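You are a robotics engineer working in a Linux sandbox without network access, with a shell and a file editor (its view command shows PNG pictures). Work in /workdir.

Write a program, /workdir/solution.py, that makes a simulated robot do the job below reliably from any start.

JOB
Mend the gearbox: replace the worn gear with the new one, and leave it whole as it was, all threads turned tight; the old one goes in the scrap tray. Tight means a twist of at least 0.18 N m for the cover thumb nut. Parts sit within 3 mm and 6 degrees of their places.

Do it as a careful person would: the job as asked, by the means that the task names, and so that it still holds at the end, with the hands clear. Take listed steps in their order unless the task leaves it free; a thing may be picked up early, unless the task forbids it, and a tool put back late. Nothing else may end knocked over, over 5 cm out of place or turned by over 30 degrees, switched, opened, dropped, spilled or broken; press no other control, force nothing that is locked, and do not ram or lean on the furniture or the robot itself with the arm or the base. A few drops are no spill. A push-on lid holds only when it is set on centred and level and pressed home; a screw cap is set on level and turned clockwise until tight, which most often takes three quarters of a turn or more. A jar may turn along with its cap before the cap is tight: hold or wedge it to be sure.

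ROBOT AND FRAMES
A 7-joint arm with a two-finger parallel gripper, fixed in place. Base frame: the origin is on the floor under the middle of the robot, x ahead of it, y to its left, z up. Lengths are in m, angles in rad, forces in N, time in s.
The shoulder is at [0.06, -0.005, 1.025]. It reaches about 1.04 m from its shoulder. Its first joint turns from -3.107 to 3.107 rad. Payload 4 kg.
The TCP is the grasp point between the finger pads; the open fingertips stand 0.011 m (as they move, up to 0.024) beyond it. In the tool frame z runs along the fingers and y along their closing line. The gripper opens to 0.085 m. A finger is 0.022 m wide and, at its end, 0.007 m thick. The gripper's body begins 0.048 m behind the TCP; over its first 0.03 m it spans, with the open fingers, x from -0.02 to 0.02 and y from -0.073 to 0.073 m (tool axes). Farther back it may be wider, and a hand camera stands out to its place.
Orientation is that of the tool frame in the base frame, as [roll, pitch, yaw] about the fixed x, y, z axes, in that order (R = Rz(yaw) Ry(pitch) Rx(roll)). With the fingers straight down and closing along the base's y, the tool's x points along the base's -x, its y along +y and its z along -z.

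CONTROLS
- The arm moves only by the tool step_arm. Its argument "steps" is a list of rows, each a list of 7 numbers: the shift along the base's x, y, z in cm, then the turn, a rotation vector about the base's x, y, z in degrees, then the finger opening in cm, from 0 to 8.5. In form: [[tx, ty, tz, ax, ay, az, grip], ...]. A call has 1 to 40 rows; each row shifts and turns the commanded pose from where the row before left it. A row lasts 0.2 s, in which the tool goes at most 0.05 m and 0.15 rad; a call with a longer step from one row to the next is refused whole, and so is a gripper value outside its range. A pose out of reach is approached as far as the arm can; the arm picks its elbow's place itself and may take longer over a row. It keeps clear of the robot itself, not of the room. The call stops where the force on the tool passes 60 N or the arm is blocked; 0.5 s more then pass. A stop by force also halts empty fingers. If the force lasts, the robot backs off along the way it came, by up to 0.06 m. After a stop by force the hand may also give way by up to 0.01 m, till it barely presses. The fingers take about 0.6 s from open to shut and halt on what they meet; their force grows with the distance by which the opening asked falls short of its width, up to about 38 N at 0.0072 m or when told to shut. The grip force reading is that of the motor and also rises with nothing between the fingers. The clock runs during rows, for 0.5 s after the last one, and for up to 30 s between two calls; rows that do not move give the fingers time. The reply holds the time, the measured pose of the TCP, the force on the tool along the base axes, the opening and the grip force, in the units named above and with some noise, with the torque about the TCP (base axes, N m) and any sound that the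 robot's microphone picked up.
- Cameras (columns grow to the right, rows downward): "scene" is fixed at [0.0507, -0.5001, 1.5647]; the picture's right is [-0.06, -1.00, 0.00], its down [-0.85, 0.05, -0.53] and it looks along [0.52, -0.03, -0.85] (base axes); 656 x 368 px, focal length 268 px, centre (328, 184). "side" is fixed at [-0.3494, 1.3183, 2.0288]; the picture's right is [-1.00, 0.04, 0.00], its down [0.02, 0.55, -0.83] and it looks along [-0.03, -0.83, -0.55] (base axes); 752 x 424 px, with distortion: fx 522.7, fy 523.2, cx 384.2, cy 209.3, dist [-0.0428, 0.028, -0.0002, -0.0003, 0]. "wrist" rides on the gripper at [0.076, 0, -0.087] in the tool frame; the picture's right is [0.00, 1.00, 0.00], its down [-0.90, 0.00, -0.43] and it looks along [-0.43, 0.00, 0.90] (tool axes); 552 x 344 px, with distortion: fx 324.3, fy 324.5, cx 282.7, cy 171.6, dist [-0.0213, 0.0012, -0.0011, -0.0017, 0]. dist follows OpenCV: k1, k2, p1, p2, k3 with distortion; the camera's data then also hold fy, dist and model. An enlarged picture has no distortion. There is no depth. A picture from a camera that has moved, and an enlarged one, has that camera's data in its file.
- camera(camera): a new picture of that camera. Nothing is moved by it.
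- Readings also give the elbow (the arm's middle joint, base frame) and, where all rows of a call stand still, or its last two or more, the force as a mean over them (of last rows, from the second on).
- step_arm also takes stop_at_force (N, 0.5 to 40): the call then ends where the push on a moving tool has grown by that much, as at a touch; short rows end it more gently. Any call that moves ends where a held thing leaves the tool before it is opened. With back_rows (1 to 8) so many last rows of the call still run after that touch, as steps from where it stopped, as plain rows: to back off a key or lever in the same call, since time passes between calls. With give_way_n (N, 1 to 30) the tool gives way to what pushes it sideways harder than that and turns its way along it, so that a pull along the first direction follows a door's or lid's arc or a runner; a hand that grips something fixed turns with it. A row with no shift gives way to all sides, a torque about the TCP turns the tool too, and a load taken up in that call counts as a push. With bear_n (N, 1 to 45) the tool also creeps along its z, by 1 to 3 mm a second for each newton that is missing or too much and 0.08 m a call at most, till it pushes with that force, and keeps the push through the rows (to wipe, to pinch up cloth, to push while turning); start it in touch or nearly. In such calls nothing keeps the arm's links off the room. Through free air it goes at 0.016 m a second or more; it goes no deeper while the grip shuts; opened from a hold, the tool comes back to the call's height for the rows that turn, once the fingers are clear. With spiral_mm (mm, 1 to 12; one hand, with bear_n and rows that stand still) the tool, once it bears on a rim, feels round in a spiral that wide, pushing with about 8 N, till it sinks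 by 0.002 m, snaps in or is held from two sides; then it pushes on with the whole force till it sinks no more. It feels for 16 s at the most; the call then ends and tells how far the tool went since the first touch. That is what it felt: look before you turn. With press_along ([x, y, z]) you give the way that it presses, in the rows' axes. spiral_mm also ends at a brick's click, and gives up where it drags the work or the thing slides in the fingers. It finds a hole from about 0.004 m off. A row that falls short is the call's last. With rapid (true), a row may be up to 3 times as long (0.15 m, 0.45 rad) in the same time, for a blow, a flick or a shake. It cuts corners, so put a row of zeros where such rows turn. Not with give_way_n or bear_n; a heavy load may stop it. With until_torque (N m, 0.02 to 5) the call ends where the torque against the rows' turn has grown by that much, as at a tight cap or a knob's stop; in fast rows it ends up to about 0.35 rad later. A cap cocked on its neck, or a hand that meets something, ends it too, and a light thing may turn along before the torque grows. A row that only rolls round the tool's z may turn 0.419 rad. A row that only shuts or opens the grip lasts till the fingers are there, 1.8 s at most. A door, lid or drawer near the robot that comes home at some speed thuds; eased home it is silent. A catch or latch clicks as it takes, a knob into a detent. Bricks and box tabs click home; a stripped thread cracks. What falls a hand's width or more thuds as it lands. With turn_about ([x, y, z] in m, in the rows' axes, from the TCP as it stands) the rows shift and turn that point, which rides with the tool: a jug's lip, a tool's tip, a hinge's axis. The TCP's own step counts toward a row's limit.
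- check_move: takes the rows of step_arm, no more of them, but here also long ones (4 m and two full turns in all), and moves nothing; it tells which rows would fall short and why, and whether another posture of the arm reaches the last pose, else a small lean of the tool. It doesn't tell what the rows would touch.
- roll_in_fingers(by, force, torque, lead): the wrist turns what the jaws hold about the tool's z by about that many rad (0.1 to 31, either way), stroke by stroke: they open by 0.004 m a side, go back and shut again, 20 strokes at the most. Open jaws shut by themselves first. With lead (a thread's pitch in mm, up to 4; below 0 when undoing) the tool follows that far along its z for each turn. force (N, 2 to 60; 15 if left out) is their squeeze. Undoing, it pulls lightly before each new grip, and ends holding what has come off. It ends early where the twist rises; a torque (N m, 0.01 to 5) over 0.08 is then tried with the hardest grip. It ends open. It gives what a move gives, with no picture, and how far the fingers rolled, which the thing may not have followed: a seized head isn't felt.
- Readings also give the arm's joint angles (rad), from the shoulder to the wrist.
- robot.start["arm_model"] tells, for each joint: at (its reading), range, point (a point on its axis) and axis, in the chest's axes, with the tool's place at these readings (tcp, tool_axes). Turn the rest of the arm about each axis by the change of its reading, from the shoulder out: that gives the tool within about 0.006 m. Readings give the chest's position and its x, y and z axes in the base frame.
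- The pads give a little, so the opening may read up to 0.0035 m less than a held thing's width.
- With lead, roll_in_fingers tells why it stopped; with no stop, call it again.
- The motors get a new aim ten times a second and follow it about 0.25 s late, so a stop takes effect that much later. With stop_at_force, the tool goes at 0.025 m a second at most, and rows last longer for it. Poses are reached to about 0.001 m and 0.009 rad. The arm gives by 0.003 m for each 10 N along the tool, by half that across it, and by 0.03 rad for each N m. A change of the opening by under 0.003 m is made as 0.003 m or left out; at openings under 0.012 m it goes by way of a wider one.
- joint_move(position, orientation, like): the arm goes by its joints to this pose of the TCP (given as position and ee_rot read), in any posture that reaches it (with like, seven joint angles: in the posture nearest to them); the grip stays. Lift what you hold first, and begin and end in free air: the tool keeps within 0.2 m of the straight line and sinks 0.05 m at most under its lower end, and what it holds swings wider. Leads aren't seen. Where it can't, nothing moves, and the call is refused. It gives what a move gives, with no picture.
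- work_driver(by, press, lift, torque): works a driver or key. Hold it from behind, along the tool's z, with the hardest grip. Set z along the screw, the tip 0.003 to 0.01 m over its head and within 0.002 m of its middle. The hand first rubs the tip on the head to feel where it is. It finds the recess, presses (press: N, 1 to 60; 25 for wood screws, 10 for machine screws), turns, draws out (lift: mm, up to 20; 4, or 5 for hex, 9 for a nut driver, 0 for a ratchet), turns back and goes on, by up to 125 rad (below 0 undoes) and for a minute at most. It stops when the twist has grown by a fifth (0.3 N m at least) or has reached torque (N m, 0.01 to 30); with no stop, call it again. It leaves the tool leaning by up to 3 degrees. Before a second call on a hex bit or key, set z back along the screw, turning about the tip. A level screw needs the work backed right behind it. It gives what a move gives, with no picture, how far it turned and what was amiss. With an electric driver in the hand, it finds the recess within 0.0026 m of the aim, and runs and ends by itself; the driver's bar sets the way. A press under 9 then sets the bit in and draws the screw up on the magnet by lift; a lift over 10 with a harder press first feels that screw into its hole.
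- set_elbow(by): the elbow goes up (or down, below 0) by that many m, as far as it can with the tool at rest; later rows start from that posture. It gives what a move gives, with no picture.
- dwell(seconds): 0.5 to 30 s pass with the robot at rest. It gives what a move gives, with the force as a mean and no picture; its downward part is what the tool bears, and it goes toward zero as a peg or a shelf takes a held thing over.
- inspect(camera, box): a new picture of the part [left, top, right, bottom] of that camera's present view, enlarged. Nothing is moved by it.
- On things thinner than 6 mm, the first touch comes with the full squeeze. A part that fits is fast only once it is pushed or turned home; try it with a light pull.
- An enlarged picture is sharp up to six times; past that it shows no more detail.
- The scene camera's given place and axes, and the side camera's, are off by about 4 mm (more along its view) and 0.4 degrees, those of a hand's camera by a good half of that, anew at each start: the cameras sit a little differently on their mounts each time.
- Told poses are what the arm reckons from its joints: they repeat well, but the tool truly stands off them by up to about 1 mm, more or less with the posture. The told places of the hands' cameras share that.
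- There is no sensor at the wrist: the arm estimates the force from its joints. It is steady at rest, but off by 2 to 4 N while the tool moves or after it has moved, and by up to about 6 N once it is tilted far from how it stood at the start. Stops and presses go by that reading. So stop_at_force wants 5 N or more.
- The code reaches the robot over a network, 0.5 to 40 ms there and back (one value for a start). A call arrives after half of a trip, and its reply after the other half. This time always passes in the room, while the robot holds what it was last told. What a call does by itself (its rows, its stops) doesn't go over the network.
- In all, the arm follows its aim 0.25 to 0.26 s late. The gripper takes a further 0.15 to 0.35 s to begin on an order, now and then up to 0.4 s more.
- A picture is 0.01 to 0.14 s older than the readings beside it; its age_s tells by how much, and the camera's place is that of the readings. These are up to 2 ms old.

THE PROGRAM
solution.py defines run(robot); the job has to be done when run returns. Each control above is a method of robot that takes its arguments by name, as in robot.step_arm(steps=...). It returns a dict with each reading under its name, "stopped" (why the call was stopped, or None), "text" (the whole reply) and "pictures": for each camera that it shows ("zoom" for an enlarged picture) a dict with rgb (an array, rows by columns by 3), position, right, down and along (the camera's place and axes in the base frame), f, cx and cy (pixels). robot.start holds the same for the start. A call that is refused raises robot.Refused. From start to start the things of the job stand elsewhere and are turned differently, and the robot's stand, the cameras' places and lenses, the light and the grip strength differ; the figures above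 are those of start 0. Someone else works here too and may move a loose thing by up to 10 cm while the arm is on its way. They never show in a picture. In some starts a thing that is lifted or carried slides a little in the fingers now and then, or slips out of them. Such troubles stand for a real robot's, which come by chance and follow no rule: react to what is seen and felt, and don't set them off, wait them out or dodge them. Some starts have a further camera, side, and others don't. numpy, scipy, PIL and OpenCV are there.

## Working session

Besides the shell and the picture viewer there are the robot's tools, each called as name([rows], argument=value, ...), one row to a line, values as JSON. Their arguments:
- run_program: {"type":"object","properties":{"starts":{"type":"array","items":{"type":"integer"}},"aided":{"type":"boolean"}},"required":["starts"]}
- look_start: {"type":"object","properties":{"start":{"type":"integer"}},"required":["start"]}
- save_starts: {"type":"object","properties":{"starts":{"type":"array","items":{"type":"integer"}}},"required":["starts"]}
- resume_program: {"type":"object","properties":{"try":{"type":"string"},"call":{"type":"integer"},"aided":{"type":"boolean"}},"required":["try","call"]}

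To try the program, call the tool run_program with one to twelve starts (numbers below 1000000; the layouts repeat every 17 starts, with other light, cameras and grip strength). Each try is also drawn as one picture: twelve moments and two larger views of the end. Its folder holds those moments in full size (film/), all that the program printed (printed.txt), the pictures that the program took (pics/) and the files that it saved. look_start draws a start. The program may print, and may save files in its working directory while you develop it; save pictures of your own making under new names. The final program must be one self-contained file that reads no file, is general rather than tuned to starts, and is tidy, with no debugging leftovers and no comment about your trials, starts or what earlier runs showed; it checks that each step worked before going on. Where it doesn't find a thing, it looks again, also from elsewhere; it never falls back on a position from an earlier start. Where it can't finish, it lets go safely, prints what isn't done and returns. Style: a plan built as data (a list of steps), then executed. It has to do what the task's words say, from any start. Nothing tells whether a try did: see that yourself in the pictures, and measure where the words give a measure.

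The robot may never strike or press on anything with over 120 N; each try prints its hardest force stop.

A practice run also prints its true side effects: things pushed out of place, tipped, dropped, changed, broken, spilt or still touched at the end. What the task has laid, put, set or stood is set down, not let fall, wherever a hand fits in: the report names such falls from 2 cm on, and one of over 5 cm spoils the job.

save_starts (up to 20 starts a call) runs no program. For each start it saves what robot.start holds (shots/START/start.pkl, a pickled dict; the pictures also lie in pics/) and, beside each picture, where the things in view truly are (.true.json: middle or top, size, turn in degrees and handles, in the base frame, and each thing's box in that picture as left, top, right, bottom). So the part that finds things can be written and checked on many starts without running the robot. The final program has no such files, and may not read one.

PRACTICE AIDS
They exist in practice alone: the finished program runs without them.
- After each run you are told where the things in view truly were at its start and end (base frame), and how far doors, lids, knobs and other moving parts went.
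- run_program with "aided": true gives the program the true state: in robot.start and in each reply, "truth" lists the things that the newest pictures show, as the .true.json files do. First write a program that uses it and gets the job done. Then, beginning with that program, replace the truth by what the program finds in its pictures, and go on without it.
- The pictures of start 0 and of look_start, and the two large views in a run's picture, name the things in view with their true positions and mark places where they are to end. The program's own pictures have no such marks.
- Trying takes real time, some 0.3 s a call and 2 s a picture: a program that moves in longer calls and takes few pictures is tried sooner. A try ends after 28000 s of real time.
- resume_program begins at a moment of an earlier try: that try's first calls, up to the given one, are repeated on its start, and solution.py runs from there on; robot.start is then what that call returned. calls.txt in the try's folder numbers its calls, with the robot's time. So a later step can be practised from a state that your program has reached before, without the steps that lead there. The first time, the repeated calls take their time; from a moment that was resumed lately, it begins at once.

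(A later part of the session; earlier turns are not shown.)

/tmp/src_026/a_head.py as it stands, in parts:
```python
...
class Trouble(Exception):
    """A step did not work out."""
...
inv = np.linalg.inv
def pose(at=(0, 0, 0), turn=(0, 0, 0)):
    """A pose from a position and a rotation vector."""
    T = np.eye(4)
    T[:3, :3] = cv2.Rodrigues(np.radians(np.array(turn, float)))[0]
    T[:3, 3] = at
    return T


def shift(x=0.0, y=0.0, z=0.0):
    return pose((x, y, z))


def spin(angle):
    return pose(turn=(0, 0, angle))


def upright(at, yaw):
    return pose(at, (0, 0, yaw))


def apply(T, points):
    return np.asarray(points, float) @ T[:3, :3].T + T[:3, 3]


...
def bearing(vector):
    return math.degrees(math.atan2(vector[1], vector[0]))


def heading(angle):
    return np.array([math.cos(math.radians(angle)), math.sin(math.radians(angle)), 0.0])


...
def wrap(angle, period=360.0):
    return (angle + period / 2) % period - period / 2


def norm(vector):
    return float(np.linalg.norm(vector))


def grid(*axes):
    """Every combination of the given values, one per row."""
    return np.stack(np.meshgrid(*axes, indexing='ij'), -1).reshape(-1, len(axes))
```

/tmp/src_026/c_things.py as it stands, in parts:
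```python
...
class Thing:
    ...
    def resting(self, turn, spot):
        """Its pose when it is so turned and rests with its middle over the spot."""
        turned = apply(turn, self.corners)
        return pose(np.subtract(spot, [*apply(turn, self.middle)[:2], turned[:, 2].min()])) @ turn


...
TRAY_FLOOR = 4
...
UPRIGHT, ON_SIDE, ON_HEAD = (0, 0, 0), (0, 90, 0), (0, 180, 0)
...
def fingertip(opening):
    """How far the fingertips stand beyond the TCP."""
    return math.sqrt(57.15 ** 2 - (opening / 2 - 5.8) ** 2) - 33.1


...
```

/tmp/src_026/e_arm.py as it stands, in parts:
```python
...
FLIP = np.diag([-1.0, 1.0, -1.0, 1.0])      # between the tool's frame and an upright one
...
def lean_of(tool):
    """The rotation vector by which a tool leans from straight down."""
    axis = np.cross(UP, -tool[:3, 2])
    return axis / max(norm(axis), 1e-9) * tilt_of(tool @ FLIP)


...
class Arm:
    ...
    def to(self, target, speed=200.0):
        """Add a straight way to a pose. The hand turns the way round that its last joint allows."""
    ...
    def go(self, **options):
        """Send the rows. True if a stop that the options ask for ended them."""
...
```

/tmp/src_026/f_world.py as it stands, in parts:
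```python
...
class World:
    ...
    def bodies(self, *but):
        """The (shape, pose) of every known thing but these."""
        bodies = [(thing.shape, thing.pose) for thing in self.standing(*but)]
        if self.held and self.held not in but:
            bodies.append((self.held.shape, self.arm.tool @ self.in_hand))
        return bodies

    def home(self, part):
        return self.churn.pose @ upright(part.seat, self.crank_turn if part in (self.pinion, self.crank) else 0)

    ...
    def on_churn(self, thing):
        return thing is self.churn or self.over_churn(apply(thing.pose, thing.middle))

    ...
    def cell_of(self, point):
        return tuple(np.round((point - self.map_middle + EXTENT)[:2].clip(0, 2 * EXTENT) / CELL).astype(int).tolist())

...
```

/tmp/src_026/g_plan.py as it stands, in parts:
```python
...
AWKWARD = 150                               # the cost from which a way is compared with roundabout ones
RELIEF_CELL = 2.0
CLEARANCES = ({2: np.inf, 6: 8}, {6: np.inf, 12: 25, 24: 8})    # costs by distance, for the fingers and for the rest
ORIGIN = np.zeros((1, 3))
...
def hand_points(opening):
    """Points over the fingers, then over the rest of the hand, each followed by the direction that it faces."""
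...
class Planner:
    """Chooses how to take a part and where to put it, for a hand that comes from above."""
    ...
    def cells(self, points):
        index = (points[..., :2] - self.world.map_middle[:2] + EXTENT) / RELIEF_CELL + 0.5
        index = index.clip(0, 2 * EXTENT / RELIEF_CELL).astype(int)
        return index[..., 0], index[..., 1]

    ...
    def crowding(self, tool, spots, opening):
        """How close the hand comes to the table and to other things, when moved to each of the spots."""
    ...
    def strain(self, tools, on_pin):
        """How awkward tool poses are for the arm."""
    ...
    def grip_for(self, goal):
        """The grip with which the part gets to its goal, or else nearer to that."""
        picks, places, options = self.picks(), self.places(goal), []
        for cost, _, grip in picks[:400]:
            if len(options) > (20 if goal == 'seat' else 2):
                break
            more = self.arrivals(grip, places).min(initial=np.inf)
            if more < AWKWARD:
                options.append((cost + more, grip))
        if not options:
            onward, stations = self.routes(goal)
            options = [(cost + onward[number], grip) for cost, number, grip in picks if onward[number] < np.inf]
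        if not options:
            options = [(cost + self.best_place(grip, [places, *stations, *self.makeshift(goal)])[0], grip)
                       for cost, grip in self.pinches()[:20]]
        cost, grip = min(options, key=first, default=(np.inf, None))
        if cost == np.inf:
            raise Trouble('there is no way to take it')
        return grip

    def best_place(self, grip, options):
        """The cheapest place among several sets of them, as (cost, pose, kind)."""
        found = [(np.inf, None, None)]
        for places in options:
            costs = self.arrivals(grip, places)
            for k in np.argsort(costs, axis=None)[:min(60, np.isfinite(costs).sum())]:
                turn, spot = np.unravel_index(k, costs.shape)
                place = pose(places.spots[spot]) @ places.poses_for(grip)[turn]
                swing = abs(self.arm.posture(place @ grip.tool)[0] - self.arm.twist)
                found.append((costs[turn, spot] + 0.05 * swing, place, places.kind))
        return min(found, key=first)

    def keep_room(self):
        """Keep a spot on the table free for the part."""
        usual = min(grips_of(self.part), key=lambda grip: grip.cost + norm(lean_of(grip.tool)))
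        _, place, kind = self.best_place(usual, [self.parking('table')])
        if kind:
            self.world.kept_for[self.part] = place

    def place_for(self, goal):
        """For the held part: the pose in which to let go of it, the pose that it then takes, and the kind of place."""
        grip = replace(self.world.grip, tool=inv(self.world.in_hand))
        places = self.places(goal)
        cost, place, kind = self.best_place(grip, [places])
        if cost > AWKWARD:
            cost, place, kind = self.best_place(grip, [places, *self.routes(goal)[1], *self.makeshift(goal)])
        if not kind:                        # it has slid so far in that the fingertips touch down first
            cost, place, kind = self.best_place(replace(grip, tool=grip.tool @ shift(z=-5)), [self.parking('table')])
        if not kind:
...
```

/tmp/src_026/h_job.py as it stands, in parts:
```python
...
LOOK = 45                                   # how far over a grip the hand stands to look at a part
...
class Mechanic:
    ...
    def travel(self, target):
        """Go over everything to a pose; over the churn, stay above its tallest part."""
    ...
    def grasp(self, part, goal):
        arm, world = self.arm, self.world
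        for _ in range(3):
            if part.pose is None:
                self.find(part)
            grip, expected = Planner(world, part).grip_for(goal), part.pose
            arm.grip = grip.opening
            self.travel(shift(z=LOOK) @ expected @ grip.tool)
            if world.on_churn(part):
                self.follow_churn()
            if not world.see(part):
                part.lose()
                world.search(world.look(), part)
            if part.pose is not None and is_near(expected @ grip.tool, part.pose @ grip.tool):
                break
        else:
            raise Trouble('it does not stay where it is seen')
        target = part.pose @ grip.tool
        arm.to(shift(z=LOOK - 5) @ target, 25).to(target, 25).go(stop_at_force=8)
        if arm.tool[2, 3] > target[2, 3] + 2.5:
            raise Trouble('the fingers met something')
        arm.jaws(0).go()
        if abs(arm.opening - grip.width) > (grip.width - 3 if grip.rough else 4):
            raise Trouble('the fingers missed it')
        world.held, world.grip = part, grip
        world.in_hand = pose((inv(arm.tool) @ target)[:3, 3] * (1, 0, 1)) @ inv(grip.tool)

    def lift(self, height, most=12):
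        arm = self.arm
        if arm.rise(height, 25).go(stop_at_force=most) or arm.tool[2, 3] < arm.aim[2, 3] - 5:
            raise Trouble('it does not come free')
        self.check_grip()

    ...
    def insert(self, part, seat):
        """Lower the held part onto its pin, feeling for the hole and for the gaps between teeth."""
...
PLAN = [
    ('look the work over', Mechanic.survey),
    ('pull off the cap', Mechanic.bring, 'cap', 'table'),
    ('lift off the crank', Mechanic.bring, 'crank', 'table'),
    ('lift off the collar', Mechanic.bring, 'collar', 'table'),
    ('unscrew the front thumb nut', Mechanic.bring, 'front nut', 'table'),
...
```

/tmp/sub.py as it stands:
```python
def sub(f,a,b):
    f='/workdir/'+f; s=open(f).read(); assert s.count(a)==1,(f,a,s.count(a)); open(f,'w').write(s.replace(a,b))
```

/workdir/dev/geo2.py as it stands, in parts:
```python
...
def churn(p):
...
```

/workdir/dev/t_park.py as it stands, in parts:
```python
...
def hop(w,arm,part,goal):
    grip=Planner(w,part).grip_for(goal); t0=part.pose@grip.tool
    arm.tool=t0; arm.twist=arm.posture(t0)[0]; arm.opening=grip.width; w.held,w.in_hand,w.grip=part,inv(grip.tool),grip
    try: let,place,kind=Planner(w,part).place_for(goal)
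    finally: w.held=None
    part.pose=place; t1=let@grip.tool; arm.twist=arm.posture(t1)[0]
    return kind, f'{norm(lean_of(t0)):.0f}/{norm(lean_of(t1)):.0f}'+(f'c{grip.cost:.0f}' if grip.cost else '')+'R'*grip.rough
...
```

View /tmp/a.png

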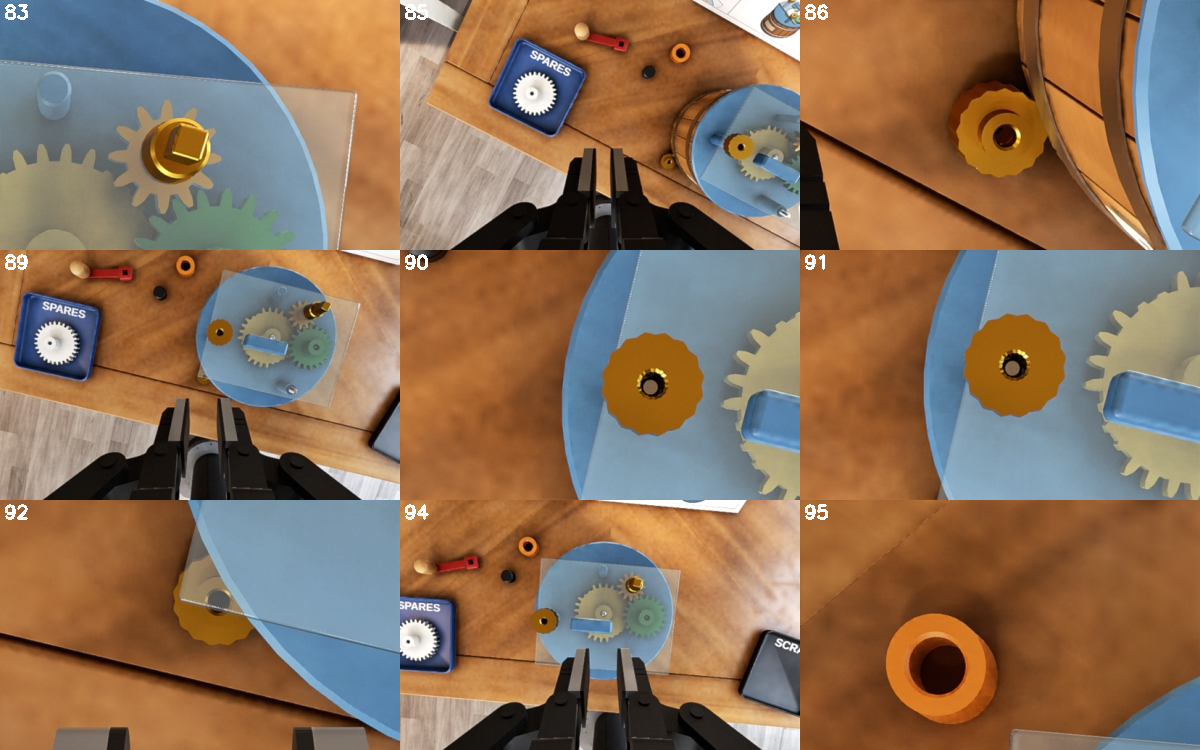

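```bash
cd /workdir; cat > /tmp/e4.py <<'EOF'
import sys; sys.path.insert(0,'/tmp')
from sub import sub
sub('src/f_world.py', '''    def home(self, part):''', '''    def clearance(self, points, *but):
        """About how near some points come to the known things but these; below zero if they are inside one."""
        return min((apply(inv(place), points) @ solid.planes[:, :3].T + solid.planes[:, 3]).max(-1).min()
                   for shape, place in self.bodies(*but) for solid in shape)

    def home(self, part):''')
sub('src/g_plan.py', """RELIEF_CELL = 2.0
""", """SHOVE, RUN_UP = 55, 19                      # how far a part is pushed, and how far behind it the fingers come down
RELIEF_CELL = 2.0
""")
sub('src/g_plan.py', '''        """The grip with which the part gets to its goal, or else nearer to that."""''',
 '''        """The grip with which the part gets to its goal, or else nearer to that. None if there is no way to take it."""''')
sub('src/g_plan.py', """        cost, grip = min(options, key=first, default=(np.inf, None))
        if cost == np.inf:
            raise Trouble('there is no way to take it')
        return grip
""", '''        cost, grip = min(options, key=first, default=(np.inf, None))
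        return grip if cost < np.inf else None

    def shoves(self, way):
        """The tool poses from which the shut fingers can push the part along a bearing, as (cost, pose)."""
        skin, middle = apply(self.part.pose, self.skin), apply(self.part.pose, self.part.middle)
        behind = middle + (((skin - middle) @ heading(way)).min() - RUN_UP) * heading(way)
        for side, lean, aside in grid((-90, 90), np.arange(-45, 46, 15), (-7, 0, 7)):
            frame = upright(behind, way + side) @ pose((aside, 0, 0), (0, lean, 0)) @ FLIP
            depth = (middle[2] - skin[:, 2].min() - 2.5 - 11 * abs(frame[2, 0])) / -frame[2, 2]
            tool = frame @ shift(z=depth - fingertip(0))
            cost = self.strain(np.array([tool, pose((SHOVE + RUN_UP) * heading(way)) @ tool]), False).max()
            if cost < np.inf:
                yield cost + self.crowding(tool, ORIGIN, 0) + abs(aside), tool

    def shove(self):
        """How to push the part out into the open: the tool's pose behind it, and the direction."""
        part, world, found = self.part, self.world, []
        skin, steps = apply(part.pose, self.skin), np.linspace(0, 1, 6)[:, None, None]
        tightest = min(world.clearance(skin, part), 0) - 1.5
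        for way in range(0, 360, 10):
            moved = skin + SHOVE * steps * heading(way)
            if not world.on_churn(part) and world.clearance(moved, part) > tightest:
                hemmed = sum(np.mean(relief[self.cells(moved[-1])] > TRAY_FLOOR + 1) for relief in self.relief.values())
                brink = max(90 - world.inland[world.cell_of(moved[-1].mean(0))], 0)
                found += [(cost + 40 * hemmed + 0.03 * brink ** 2, tool, heading(way))
                          for cost, tool in self.shoves(way) if cost < np.inf]
        hand = np.vstack(hand_points(0))[:, :3]
        for _, tool, along in sorted(found, key=first)[:40]:
            if world.clearance(apply(tool, hand) + (SHOVE + RUN_UP) * steps * along, part) > 2:
                return tool, along
        raise Trouble('there is no way to take it')
''')
sub('src/h_job.py', """            grip, expected = Planner(world, part).grip_for(goal), part.pose
""", """            grip, expected = Planner(world, part).grip_for(goal), part.pose
            if grip is None:
                self.shove(part)
                raise Trouble('it lay where the fingers could not get round it, and has been pushed aside')
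""")
sub('src/h_job.py', '''    def lift(self, height, most=12):''', '''    def shove(self, part):
        """Push a part out into the open with the shut fingers, and draw them back the way they came."""
        arm = self.arm
        start, along = Planner(self.world, part).shove()
        arm.grip = 0
        self.travel(shift(z=LOOK) @ start)
        if arm.to(start, 25).go(stop_at_force=8):
            raise Trouble('the fingers met something')
        arm.to(pose((SHOVE + RUN_UP - 7) * along) @ start, 25).go(stop_at_force=8)
        part.pose = pose(SHOVE * along) @ part.pose
        arm.to(start, 50).go()

    def lift(self, height, most=12):''')
EOF
python /tmp/e4.py; awk 'length>120{print FILENAME": "FNR": "length}' src/*.py
cat > dev/t_wall.py <<'EOF'
"""kinematic planning for parts that lie against the churn"""
import sys; sys.path.insert(0,'/workdir/dev')
from t_park import *
import collections
rng=np.random.default_rng(int(os.environ.get('SEED',0))); stats=collections.Counter(); ONLY=os.environ.get('ONLY','')
def hop2(w,arm,part,goal):
    if Planner(w,part).grip_for(goal) is None:
        tool,along=Planner(w,part).shove(); part.pose=pose(SHOVE*along)@part.pose
        return 'PUSH',f'{norm(lean_of(tool)):.0f}'
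    return hop(w,arm,part,goal)
for run in sys.argv[1:]:
    w,arm=world(run)
    for _,fn,*a in PLAN:
        if not a: continue
        part=w.things[a[0]]; before=part.pose
        while hop(w,arm,part,a[1])[0]!=a[1]: pass
        after=part.pose
        if ONLY in a[0] and a[0]!='cover' and rng.uniform()<float(os.environ.get('P',1)):
            rests=(UPRIGHT,*part.rests); rest=rests[rng.integers(len(rests))]
            far=max(before,after,key=lambda T:norm((T-w.churn.pose)[:2,3]))
            ang=bearing((far-w.churn.pose)[:3,3])+rng.normal(0,45); turn=spin(rng.uniform(0,360))@pose(turn=rest)
            for r in range(90,170):
                place=part.resting(turn,w.churn.pose[:3,3]+r*heading(ang))
                if np.linalg.norm(apply(inv(w.churn.pose)@place,part.skin)[:,:2],axis=1).min()>85: break
            part.pose=place; way=[]; t0=time.time()
            if w.clearance(apply(place,part.skin),part,w.churn)>0:
                try:
                    for _ in range(6):
                        kind,l=hop2(w,arm,part,a[1]); way.append(kind[:4]+l)
                        if kind==a[1]: break
                    else: way.append('FAIL loop')
                except Trouble as e: way.append('FAIL')
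                k='fail' if 'FAIL' in way[-1] else 'pushed' if any('PUSH' in x for x in way) else 'ok'; stats[k]+=1
                if k!='ok': print(run[4:],a[0],a[1],rest[:2],f'ang {wrap(ang-bearing(arm.shoulder-w.churn.pose[:3,3])):.0f}',*way,f'{time.time()-t0:.0f}s',flush=True)
            part.pose=after
print(dict(stats))
EOF
export OMP_NUM_THREADS=1 OPENBLAS_NUM_THREADS=1; (SEED=1 timeout 560 python dev/t_wall.py 024_start112 > /tmp/w1.txt 2>&1 &  SEED=2 timeout 560 python dev/t_wall.py 024_start113 > /tmp/w2.txt 2>&1; wait); tail -n 14 /tmp/w1.txt /tmp/w2.txt | cut -c1-150
```

```text
==> /tmp/w1.txt <==
start112 cap table (0, 180) ang -105 PUSH30 way 68/22c32 tabl0/60 95s
start112 collar table (0, 90) ang -55 FAIL 14s
start112 front nut table (0, 90) ang 59 PUSH30 way 30/25R tabl0/45 109s
start112 left nut table (0, 0) ang -85 PUSH30 tabl15/15 25s
start112 pinion table (0, 0) ang -107 FAIL 8s
start112 green gear table (0, 90) ang 90 PUSH15 way 23/25R tabl37/60c12 34s
start112 pinion seat (0, 0) ang -118 FAIL 7s
start112 left nut seat (0, 0) ang -82 PUSH30 way 22/22 seat0/0 77s

==> /tmp/w2.txt <==
start113 cap table (0, 0) ang -94 PUSH30 tabl45/25c20 24s
start113 crank table (0, 0) ang 166 FAIL 14s
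start113 collar table (0, 90) ang 44 PUSH30 tabl52/25c20 13s
start113 worn gear scrap tray (0, 180) ang 174 FAIL 14s
start113 new gear seat (0, 90) ang -31 FAIL 10s
start113 pinion seat (0, 102) ang 130 FAIL 9s
start113 left nut seat (0, 90) ang -44 PUSH30 way 15/15c12 way 15/30 seat0/0 133s
start113 front nut seat (0, 90) ang 78 PUSH30 way 38/25R seat0/0 72s
start113 collar seat (0, 0) ang 128 FAIL 9s
start113 cap seat (0, 180) ang -71 PUSH30 way 53/25c22 way 0/60 seat0/0 119s
{'pushed': 5, 'fail': 5, 'ok': 6}
```

```bash
cd /workdir; ls; ls runs | tail -20; diff -rq src /tmp/src_026; cmp solution.py runs/026_solution.py && echo same; wc -l src/*.py
```

```text
dev
pics
runs
shots
solution.py
src
start0
view
025_start1005
025_start1006
025_start1007
025_start1008
025_start1009
025_start1010
025_start1011
026_solution.py
026_start1012
026_start1013
026_start1014
026_start1015
026_start1016
026_start1017
026_start1018
026_start1019
026_start1020
026_start1021
026_start1022
026_start1023
Files src/f_world.py and /tmp/src_026/f_world.py differ
Files src/g_plan.py and /tmp/src_026/g_plan.py differ
Files src/h_job.py and /tmp/src_026/h_job.py differ
same
   96 src/a_head.py
   80 src/b_solids.py
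  184 src/c_things.py
  289 src/d_vision.py
  172 src/e_arm.py
  395 src/f_world.py
  333 src/g_plan.py
  460 src/h_job.py
 2009 total
```

```bash
cd /workdir; diff -ru /tmp/src_026 src | head -250
```

```text
diff -ru /tmp/src_026/f_world.py src/f_world.py
--- /tmp/src_026/f_world.py	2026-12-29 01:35:54.578435504 +0000
+++ src/f_world.py	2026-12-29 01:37:22.541870607 +0000
@@ -40,6 +40,11 @@
             bodies.append((self.held.shape, self.arm.tool @ self.in_hand))
         return bodies
 
+    def clearance(self, points, *but):
+        """About how near some points come to the known things but these; below zero if they are inside one."""
+        return min((apply(inv(place), points) @ solid.planes[:, :3].T + solid.planes[:, 3]).max(-1).min()
+                   for shape, place in self.bodies(*but) for solid in shape)
+
     def home(self, part):
         return self.churn.pose @ upright(part.seat, self.crank_turn if part in (self.pinion, self.crank) else 0)
 
diff -ru /tmp/src_026/g_plan.py src/g_plan.py
--- /tmp/src_026/g_plan.py	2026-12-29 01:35:54.578675984 +0000
+++ src/g_plan.py	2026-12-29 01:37:22.542642241 +0000
@@ -5,6 +5,7 @@
 EASE = 12                                   # from how far a tilt any part drops back into its rest
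 REGRIP = 50                                 # the cost of putting a part down on its way
 AWKWARD = 150                               # the cost from which a way is compared with roundabout ones
+SHOVE, RUN_UP = 55, 19                      # how far a part is pushed, and how far behind it the fingers come down
 RELIEF_CELL = 2.0
 CLEARANCES = ({2: np.inf, 6: 8}, {6: np.inf, 12: 25, 24: 8})    # costs by distance, for the fingers and for the rest
 ORIGIN = np.zeros((1, 3))
@@ -250,7 +251,7 @@
     # -- the choice
 
     def grip_for(self, goal):
-        """The grip with which the part gets to its goal, or else nearer to that."""
+        """The grip with which the part gets to its goal, or else nearer to that. None if there is no way to take it."""
         picks, places, options = self.picks(), self.places(goal), []
         for cost, _, grip in picks[:400]:
             if len(options) > (20 if goal == 'seat' else 2):
@@ -265,9 +266,37 @@
             options = [(cost + self.best_place(grip, [places, *stations, *self.makeshift(goal)])[0], grip)
                        for cost, grip in self.pinches()[:20]]
         cost, grip = min(options, key=first, default=(np.inf, None))
-        if cost == np.inf:
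-            raise Trouble('there is no way to take it')
-        return grip
+        return grip if cost < np.inf else None
+
+    def shoves(self, way):
+        """The tool poses from which the shut fingers can push the part along a bearing, as (cost, pose)."""
+        skin, middle = apply(self.part.pose, self.skin), apply(self.part.pose, self.part.middle)
+        behind = middle + (((skin - middle) @ heading(way)).min() - RUN_UP) * heading(way)
+        for side, lean, aside in grid((-90, 90), np.arange(-45, 46, 15), (-7, 0, 7)):
+            frame = upright(behind, way + side) @ pose((aside, 0, 0), (0, lean, 0)) @ FLIP
+            depth = (middle[2] - skin[:, 2].min() - 2.5 - 11 * abs(frame[2, 0])) / -frame[2, 2]
+            tool = frame @ shift(z=depth - fingertip(0))
+            cost = self.strain(np.array([tool, pose((SHOVE + RUN_UP) * heading(way)) @ tool]), False).max()
+            if cost < np.inf:
+                yield cost + self.crowding(tool, ORIGIN, 0) + abs(aside), tool
+
+    def shove(self):
+        """How to push the part out into the open: the tool's pose behind it, and the direction."""
+        part, world, found = self.part, self.world, []
+        skin, steps = apply(part.pose, self.skin), np.linspace(0, 1, 6)[:, None, None]
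+        tightest = min(world.clearance(skin, part), 0) - 1.5
+        for way in range(0, 360, 10):
+            moved = skin + SHOVE * steps * heading(way)
+            if not world.on_churn(part) and world.clearance(moved, part) > tightest:
+                hemmed = sum(np.mean(relief[self.cells(moved[-1])] > TRAY_FLOOR + 1) for relief in self.relief.values())
+                brink = max(90 - world.inland[world.cell_of(moved[-1].mean(0))], 0)
+                found += [(cost + 40 * hemmed + 0.03 * brink ** 2, tool, heading(way))
+                          for cost, tool in self.shoves(way) if cost < np.inf]
+        hand = np.vstack(hand_points(0))[:, :3]
+        for _, tool, along in sorted(found, key=first)[:40]:
+            if world.clearance(apply(tool, hand) + (SHOVE + RUN_UP) * steps * along, part) > 2:
+                return tool, along
+        raise Trouble('there is no way to take it')
 
     def best_place(self, grip, options):
         """The cheapest place among several sets of them, as (cost, pose, kind)."""
diff -ru /tmp/src_026/h_job.py src/h_job.py
--- /tmp/src_026/h_job.py	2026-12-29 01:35:54.578465842 +0000
+++ src/h_job.py	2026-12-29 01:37:22.542907919 +0000
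@@ -125,6 +125,9 @@
             if part.pose is None:
                 self.find(part)
             grip, expected = Planner(world, part).grip_for(goal), part.pose
+            if grip is None:
+                self.shove(part)
+                raise Trouble('it lay where the fingers could not get round it, and has been pushed aside')
             arm.grip = grip.opening
             self.travel(shift(z=LOOK) @ expected @ grip.tool)
             if world.on_churn(part):
@@ -146,6 +149,18 @@
         world.held, world.grip = part, grip
         world.in_hand = pose((inv(arm.tool) @ target)[:3, 3] * (1, 0, 1)) @ inv(grip.tool)
 
+    def shove(self, part):
+        """Push a part out into the open with the shut fingers, and draw them back the way they came."""
+        arm = self.arm
+        start, along = Planner(self.world, part).shove()
+        arm.grip = 0
+        self.travel(shift(z=LOOK) @ start)
+        if arm.to(start, 25).go(stop_at_force=8):
+            raise Trouble('the fingers met something')
+        arm.to(pose((SHOVE + RUN_UP - 7) * along) @ start, 25).go(stop_at_force=8)
+        part.pose = pose(SHOVE * along) @ part.pose
+        arm.to(start, 50).go()
+
     def lift(self, height, most=12):
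         arm = self.arm
         if arm.rise(height, 25).go(stop_at_force=most) or arm.tool[2, 3] < arm.aim[2, 3] - 5:
```

```bash
cd /workdir; cat src/a_head.py src/b_solids.py src/c_things.py
```

```text
"""Mend the churn gearbox: strip it, swap the worn gear for the new one and build it up again.

Every part is found by fitting its shape to the edges in the hand camera's pictures.
Lengths are in mm and angles in degrees, except where the robot is called.
"""
import math
from contextlib import suppress
from dataclasses import dataclass, replace
from functools import cached_property, lru_cache
from operator import itemgetter

import cv2
import numpy as np
from scipy.spatial import ConvexHull
from scipy.spatial.transform import Rotation


class Trouble(Exception):
    """A step did not work out."""


class Missing(Trouble):
    """A thing is nowhere to be seen."""


first, second = itemgetter(0), itemgetter(1)


# ---------------------------------------------------------------- poses (4 x 4 matrices)

UP = np.array([0.0, 0.0, 1.0])
inv = np.linalg.inv


def pose(at=(0, 0, 0), turn=(0, 0, 0)):
    """A pose from a position and a rotation vector."""
    T = np.eye(4)
    T[:3, :3] = cv2.Rodrigues(np.radians(np.array(turn, float)))[0]
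    T[:3, 3] = at
    return T


def shift(x=0.0, y=0.0, z=0.0):
    return pose((x, y, z))


def spin(angle):
    return pose(turn=(0, 0, angle))


def upright(at, yaw):
    return pose(at, (0, 0, yaw))


def apply(T, points):
    return np.asarray(points, float) @ T[:3, :3].T + T[:3, 3]


def about(point, turn):
    """The motion that turns space about a point."""
    return pose(point, turn) @ pose(-np.asarray(point, float))


def turn_of(T):
    return Rotation.from_matrix(T[:3, :3]).as_rotvec(degrees=True)


def bearing(vector):
    return math.degrees(math.atan2(vector[1], vector[0]))


def heading(angle):
    return np.array([math.cos(math.radians(angle)), math.sin(math.radians(angle)), 0.0])


def yaw_of(T):
    return bearing(T[:3, 0])


def tilt_of(T):
    return math.degrees(math.acos(np.clip(T[2, 2], -1, 1)))


def wrap(angle, period=360.0):
    return (angle + period / 2) % period - period / 2


def norm(vector):
    return float(np.linalg.norm(vector))


def grid(*axes):
    """Every combination of the given values, one per row."""
    return np.stack(np.meshgrid(*axes, indexing='ij'), -1).reshape(-1, len(axes))


# ---------------------------------------------------------------- shapes (lists of solids)

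class Solid:
    """A convex piece of a thing. Its outline and its rims (closed lines) show as edges."""

    def __init__(self, corners, rims=(), outline=True, clear=False):
        hull = ConvexHull(corners)
        self.corners = hull.points[hull.vertices]
        self.planes = np.unique(hull.equations.round(4), axis=0)
        self.middle = self.corners.mean(0)
        self.radius = np.linalg.norm(self.corners - self.middle, axis=1).max()
        self.rims = [np.asarray(rim, float) for rim in rims]
        self.outline, self.clear = outline, clear

    @cached_property
    def skin(self):
        """Points spread over the surface."""
        step = 2.5 if self.radius < 60 else 5.0
        points = grid(*(np.linspace(low, high, math.ceil((high - low) / step) + 1)
                        for low, high in zip(self.corners.min(0), self.corners.max(0))))
        heights = points @ self.planes[:, :3].T + self.planes[:, 3]
        height, face = heights.max(1), self.planes[heights.argmax(1), :3]
        return (points - height[:, None] * face)[np.abs(height) <= step / 2]

    def hides(self, points, eye, margin):
        """Which points the solid, grown by the margin, hides from the eye."""
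        rays = eye - points
        hidden = (np.linalg.norm(np.cross(rays, self.middle - points), axis=1)
                  < (self.radius + 2) * np.linalg.norm(rays, axis=1))
        outside = points[hidden] @ self.planes[:, :3].T + self.planes[:, 3] - margin
        closing = rays[hidden] @ self.planes[:, :3].T
        with np.errstate(divide='ignore', invalid='ignore'):
            crossing = -outside / closing
        enter = np.where(closing < 0, crossing, 0).max(1)
        leave = np.where(closing >= 0, crossing, 1).min(1)
        hidden[hidden] = np.maximum(enter, 0) < np.minimum(leave, 1)
        return hidden


def ring(radius, z, at=(0, 0)):
    angle = np.linspace(0, 2 * np.pi, 96 if radius > 40 else 32, endpoint=False)
    return np.c_[at[0] + radius * np.cos(angle), at[1] + radius * np.sin(angle), np.full_like(angle, z)]


def square(half, z):
    return [(-half, -half, z), (half, -half, z), (half, half, z), (-half, half, z)]


def lathe(profile, rims=(), at=(0, 0), **options):
    """A round solid from (radius, height) pairs."""
    return Solid(np.vstack([ring(r, z, at) for r, z in profile]), [ring(r, z, at) for r, z in rims], **options)


def rod(radius, foot, top, at):
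    return lathe([(radius, foot), (radius, top - 1), (radius - 1, top)], at=at)


def block(low, high, rounding=0.0, rims=(), **options):
    """A box with rounded edges."""
    corners = grid(*zip(np.add(low, rounding), np.subtract(high, rounding)))
    if rounding:
        ball = grid(*[(-1.0, 0.0, 1.0)] * 3)
        ball = ball[ball.any(1)]
        corners = (corners[:, None] + rounding * ball / np.linalg.norm(ball, axis=1, keepdims=True)).reshape(-1, 3)
    return Solid(corners, rims, **options)


def wheel(teeth, foot, top, phase=0.0):
    """A toothed wheel of module 2.5."""
    flank = [(2.25, 0.09), (0.05, 0.21), (-3.15, 0.25)]
    tooth = [(r, -share) for r, share in flank[::-1]] + flank
    rim = np.array([(1.25 * teeth + r) * heading(phase + (k + share) * 360 / teeth)
                    for k in range(teeth) for r, share in tooth])
    return Solid(np.vstack([rim + foot * UP, rim + top * UP]), [rim + foot * UP, rim + top * UP], outline=False)


def corners_of(shape):
    return np.vstack([solid.corners for solid in shape])


# ---------------------------------------------------------------- the things of the job

@dataclass(frozen=True)
class Hold:
    """Where the fingers can take a part. They shut along its y axis, or along that axis turned."""
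    centre: tuple
    width: float
    turn: tuple = (0, 0, 0)


@dataclass(eq=False)
class Thing:
    """A thing with its shape (z up, standing on z = 0) and what is known of its whereabouts."""
    name: str
    shape: list
    colour: tuple
    period: float = 0.0            # the turn about z after which it looks the same; 0 if it is round
    holds: tuple = ()              # the first is the usual one, the others help to stand it up
    rests: tuple = ()              # the turns in which it may lie once it has fallen over
    seat: tuple = (0, 0, 0)        # its place in the churn's frame
    mouth: float = 0.0             # the height over its seat at which the close fit begins
    tip: float = 0.0               # the height over its seat at which it is clear of its pin
    slop: float = 1.5              # how far it can lean on its pin
    settle: float = 0.0            # from how far a tilt it surely drops back upright
    bite: float = 0.0              # the last of its way down, which takes turning or pressing
    thread: float = None           # for a nut, how far it is screwed on
    pose: np.ndarray = None
    last_pose: np.ndarray = None   # where it was before it was lost

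    @property
    def round(self):
        return self.period < 360

    @property
    def steady_rests(self):
        return [UPRIGHT] + [rest for rest in self.rests if rest != ON_SIDE or not self.period]

    @cached_property
    def corners(self):
        return corners_of(self.shape)

    @cached_property
    def skin(self):
        return np.vstack([solid.skin for solid in self.shape])

    @cached_property
    def middle(self):
        return (self.corners.min(0) + self.corners.max(0)) / 2

    @cached_property
    def radius(self):
        return np.linalg.norm(self.corners - self.middle, axis=1).max()

    def turns(self, rest):
        """The turns in which it may be found in a rest."""
        yaws = np.arange(0, 360, min(15, 400 / self.radius))
        phases = np.arange(3) * self.period / 3 if self.period < 90 and rest != ON_SIDE else np.zeros(1)
        if rest in (UPRIGHT, ON_HEAD):
            yaws = yaws[yaws < self.period] if self.period >= 90 else [0]
        return [spin(yaw) @ pose(turn=rest) @ spin(phase) for yaw in yaws for phase in np.unique(phases)]

    def lose(self):
        if self.pose is not None:
            self.last_pose, self.pose = self.pose, None

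    def turned_like(self, place, yaw):
        """Of the poses that look the same as an upright one, that which is turned nearest to a yaw."""
        if not self.period or tilt_of(place) > 20:
            return place
        return place @ spin(self.period * round(wrap(yaw - yaw_of(place)) / self.period))

    def resting(self, turn, spot):
        """Its pose when it is so turned and rests with its middle over the spot."""
        turned = apply(turn, self.corners)
        return pose(np.subtract(spot, [*apply(turn, self.middle)[:2], turned[:, 2].min()])) @ turn


GEAR_PIN, GREEN_PIN, PINION_PIN = (0, 0), (50.2, 0), (30, 34.85)
STUDS = (-62.2, -11.9), (34, -54)
LID_HEIGHT, LID_RADIUS, COVER_HEIGHT = 111, 90, 153
TRAY_FLOOR = 4
THREAD, PITCH = 1760, 1.0                   # how far a nut turns from loose to tight; its advance per turn
UPRIGHT, ON_SIDE, ON_HEAD = (0, 0, 0), (0, 90, 0), (0, 180, 0)
ENDS = (90, 0, 0)                           # the turn of a hold by top and bottom
SAGS = pose(turn=(0, -3, 0)), pose(turn=(0, -7.5, 0))       # how the crank hangs with the cap on, and with it off


def make_things():
    """The things of the job by their short names."""
    churn = [lathe([(LID_RADIUS, LID_HEIGHT - 4), (LID_RADIUS, LID_HEIGHT - 0.3)]),
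             lathe([(86, 0), (86, LID_HEIGHT - 4)], outline=False), rod(4.7, LID_HEIGHT, 148, (-5.5, 50.1))]
    for at in STUDS:
        churn += [rod(6.1, LID_HEIGHT, 148, at), rod(3, 148, 158.2, at)]
    for at in GEAR_PIN, GREEN_PIN, PINION_PIN:
        churn += [lathe([(6.1, LID_HEIGHT), (6.1, 114)], at=at), rod(2.9, 114, 139, at)]

    tray = [block((-62, -62, 0), (62, 62, TRAY_FLOOR), outline=False)]
    tray += [Solid(apply(spin(side), grid((62, 65), (-61, 61), (0, 16)))) for side in (0, 90, 180, 270)]

    gear = Thing('new gear', [wheel(28, 0, 8), lathe([(10.05, 8), (10.05, 24)], [(10.05, 24), (3.7, 24)])],
                 (235, 225, 205), 360 / 28, (Hold((0, 0, 17), 20), Hold((0, 0, 4), 73)),
                 (ON_SIDE, (0, 150, 0), ON_HEAD), (*GEAR_PIN, 114), 25, 25, settle=45)
    nut = Thing('left thumb nut', [lathe([(7.6, 0), (7.6, 4.8)], [(7.6, 0), (3.8, 0)]),
                                   lathe([(13.6, 4.8), (13.6, 15.9)], [(13.6, 4.8), (13.6, 15.9), (4.2, 15.9)])],
                (150, 100, 20), 0, (Hold((0, 0, 12.5), 26), Hold((0, 0, 8), 26), Hold((0, 0, 8), 16, ENDS)),
                (ON_SIDE, ON_HEAD), (*STUDS[0], COVER_HEIGHT), 5, 5, settle=45, bite=5, thread=THREAD)
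    holes = [ring(4.3, 5, STUDS[0]), ring(4.3, 5, STUDS[1]), ring(9.2, 5, PINION_PIN)]
    return {
        'churn': Thing('churn', churn, (105, 150, 185), 360),
        'spares tray': Thing('spares tray', tray, (40, 55, 110), 90),
        'scrap tray': Thing('scrap tray', tray, (40, 40, 40), 90),
        'new gear': gear,
        'worn gear': replace(gear, name='worn gear', colour=(200, 170, 85)),
        'green gear': Thing(
            'green gear',
            [wheel(12, 0, 9, 15), wheel(20, 9, 17, 13.2), lathe([(9.05, 17), (9.05, 31)], [(9.05, 31), (3.7, 31)])],
            (45, 115, 60), 18, (Hold((0, 0, 25.5), 18), Hold((0, 0, 13), 53)),
            (ON_SIDE, (0, 142, 0), ON_HEAD), (*GREEN_PIN, 114), 25, 25, settle=45),
        'pinion': Thing(
            'pinion',
            [lathe([(8, 0), (8, 9)]), wheel(12, 9, 17, 15), lathe([(8, 17), (8, 50.6), (7, 51.6)], [(8, 50.6)]),
             block((-3.9, -3.9, 51.6), (3.9, 3.9, 69), 0.6, [square(3.7, 69)])],
            (150, 90, 20), 90, (Hold((0, 0, 41), 16), Hold((0, 0, 32), 16)), ((0, 102, 0),),
            (*PINION_PIN, 114), 25, 25, settle=6),
        'cover': Thing(
            'cover',
            [block((-73.7, -63.7, 0), (79.4, 55.5, 5), rims=holes, clear=True),
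             block((-34.2, -20.2, 5), (8.2, -6, 23.1), 2.7)],
            (105, 155, 200), 360, (Hold((-5, -13.1, 14.5), 14), Hold((-13, -13.1, 14.5), 42, (0, 0, 90))), (),
            (0, 0, 148), 10, 36),
        'left nut': nut,
        'front nut': replace(nut, name='front thumb nut', seat=(*STUDS[1], COVER_HEIGHT)),
        'collar': Thing(
            'collar', [lathe([(15.05, 0), (15.05, 12.1)], [(15.05, 0), (15.05, 12.1), (8.2, 12.1)])],
            (235, 130, 35), 0, (Hold((0, 0, 8), 30), Hold((0, 0, 6), 12, ENDS)), (ON_SIDE,),
            (*PINION_PIN, COVER_HEIGHT), 12.5, 30, settle=45),
        'crank': Thing(
            'crank',
            [block((-10.6, -10.6, 0), (10.6, 10.6, 10.8), 2.7, [square(4.3, 10.8)]),
             block((-76, -6.8, 0.4), (-10.6, 6.8, 10), 1.5),
             lathe([(6.6, 11.6), (9.9, 14.9), (11.1, 19.4), (11.1, 34.4), (9.9, 38.9), (6.6, 42.2), (2.1, 43.4)],
                   at=(-65.8, 0))],
            (150, 30, 30), 360,
            (Hold((0, 0, 7.5), 22), Hold((-65.8, 0, 28), 22, (0, 0, 90)), Hold((-33, 0, 5.2), 10, ENDS)),
            ((90, 0, 0), (-90, 0, 0)), (*PINION_PIN, 165.6), 18, 18, 6, settle=12),
        'cap': Thing(
            'cap',
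            [lathe([(10.4, 0), (10.45, 14.3), (8.5, 16.6)], [(8.5, 16.6), (10.45, 14.3), (10.45, 8), (6.5, 0)])],
            (35, 35, 40), 0, (Hold((0, 0, 9), 21), Hold((0, 0, 5), 21), Hold((0, 0, 8.3), 16.5, ENDS)),
            (ON_SIDE, ON_HEAD), (*PINION_PIN, 176.5), 7, 24, 3, settle=30, bite=2),
    }


# ---------------------------------------------------------------- the hand, in the tool frame

def fingertip(opening):
    """How far the fingertips stand beyond the TCP."""
    return math.sqrt(57.15 ** 2 - (opening / 2 - 5.8) ** 2) - 33.1


@lru_cache(None)
def hand_boxes(opening):
    """The low and high corners of the pads, fingers and knuckles, then of the body, wrist and camera."""
    half, tip = opening / 2, fingertip(opening)
    finger = np.array([[(-11, half, tip - 38), (11, half + 7.5, tip)],
                       [(-9, half + 7, tip - 38), (9, half + 14, tip - 10)],
                       [(-19, half + 6, tip - 72), (19, half + 32, tip - 34)]])
    return np.vstack([finger, np.sort(finger * (1, -1, 1), axis=1),
                      [[(-20, -58 - 0.36 * half, -78), (20, 58 + 0.36 * half, -48)],
                       [(-47, -47, -350), (47, 47, -78)], [(0, -48, -140), (118, 48, -70)]]])


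@lru_cache(None)
def fingers(opening):
    return [block(low, high) for low, high in hand_boxes(opening)[:6]]


def pad_faces(opening):
    """The grey sides of the finger pads, which the hand camera always has in view."""
    face = np.array([(11.5, 1.57, -3.55), (11.5, 6.7, -3.55), (11.5, 6.7, -37.5), (11.5, 1.57, -37.5)])
    face += (0, opening / 2, fingertip(opening))
    return [Solid(np.vstack([side, side * (-1, 1, 1)]), [side], outline=False) for side in (face, face * (1, -1, 1))]
```

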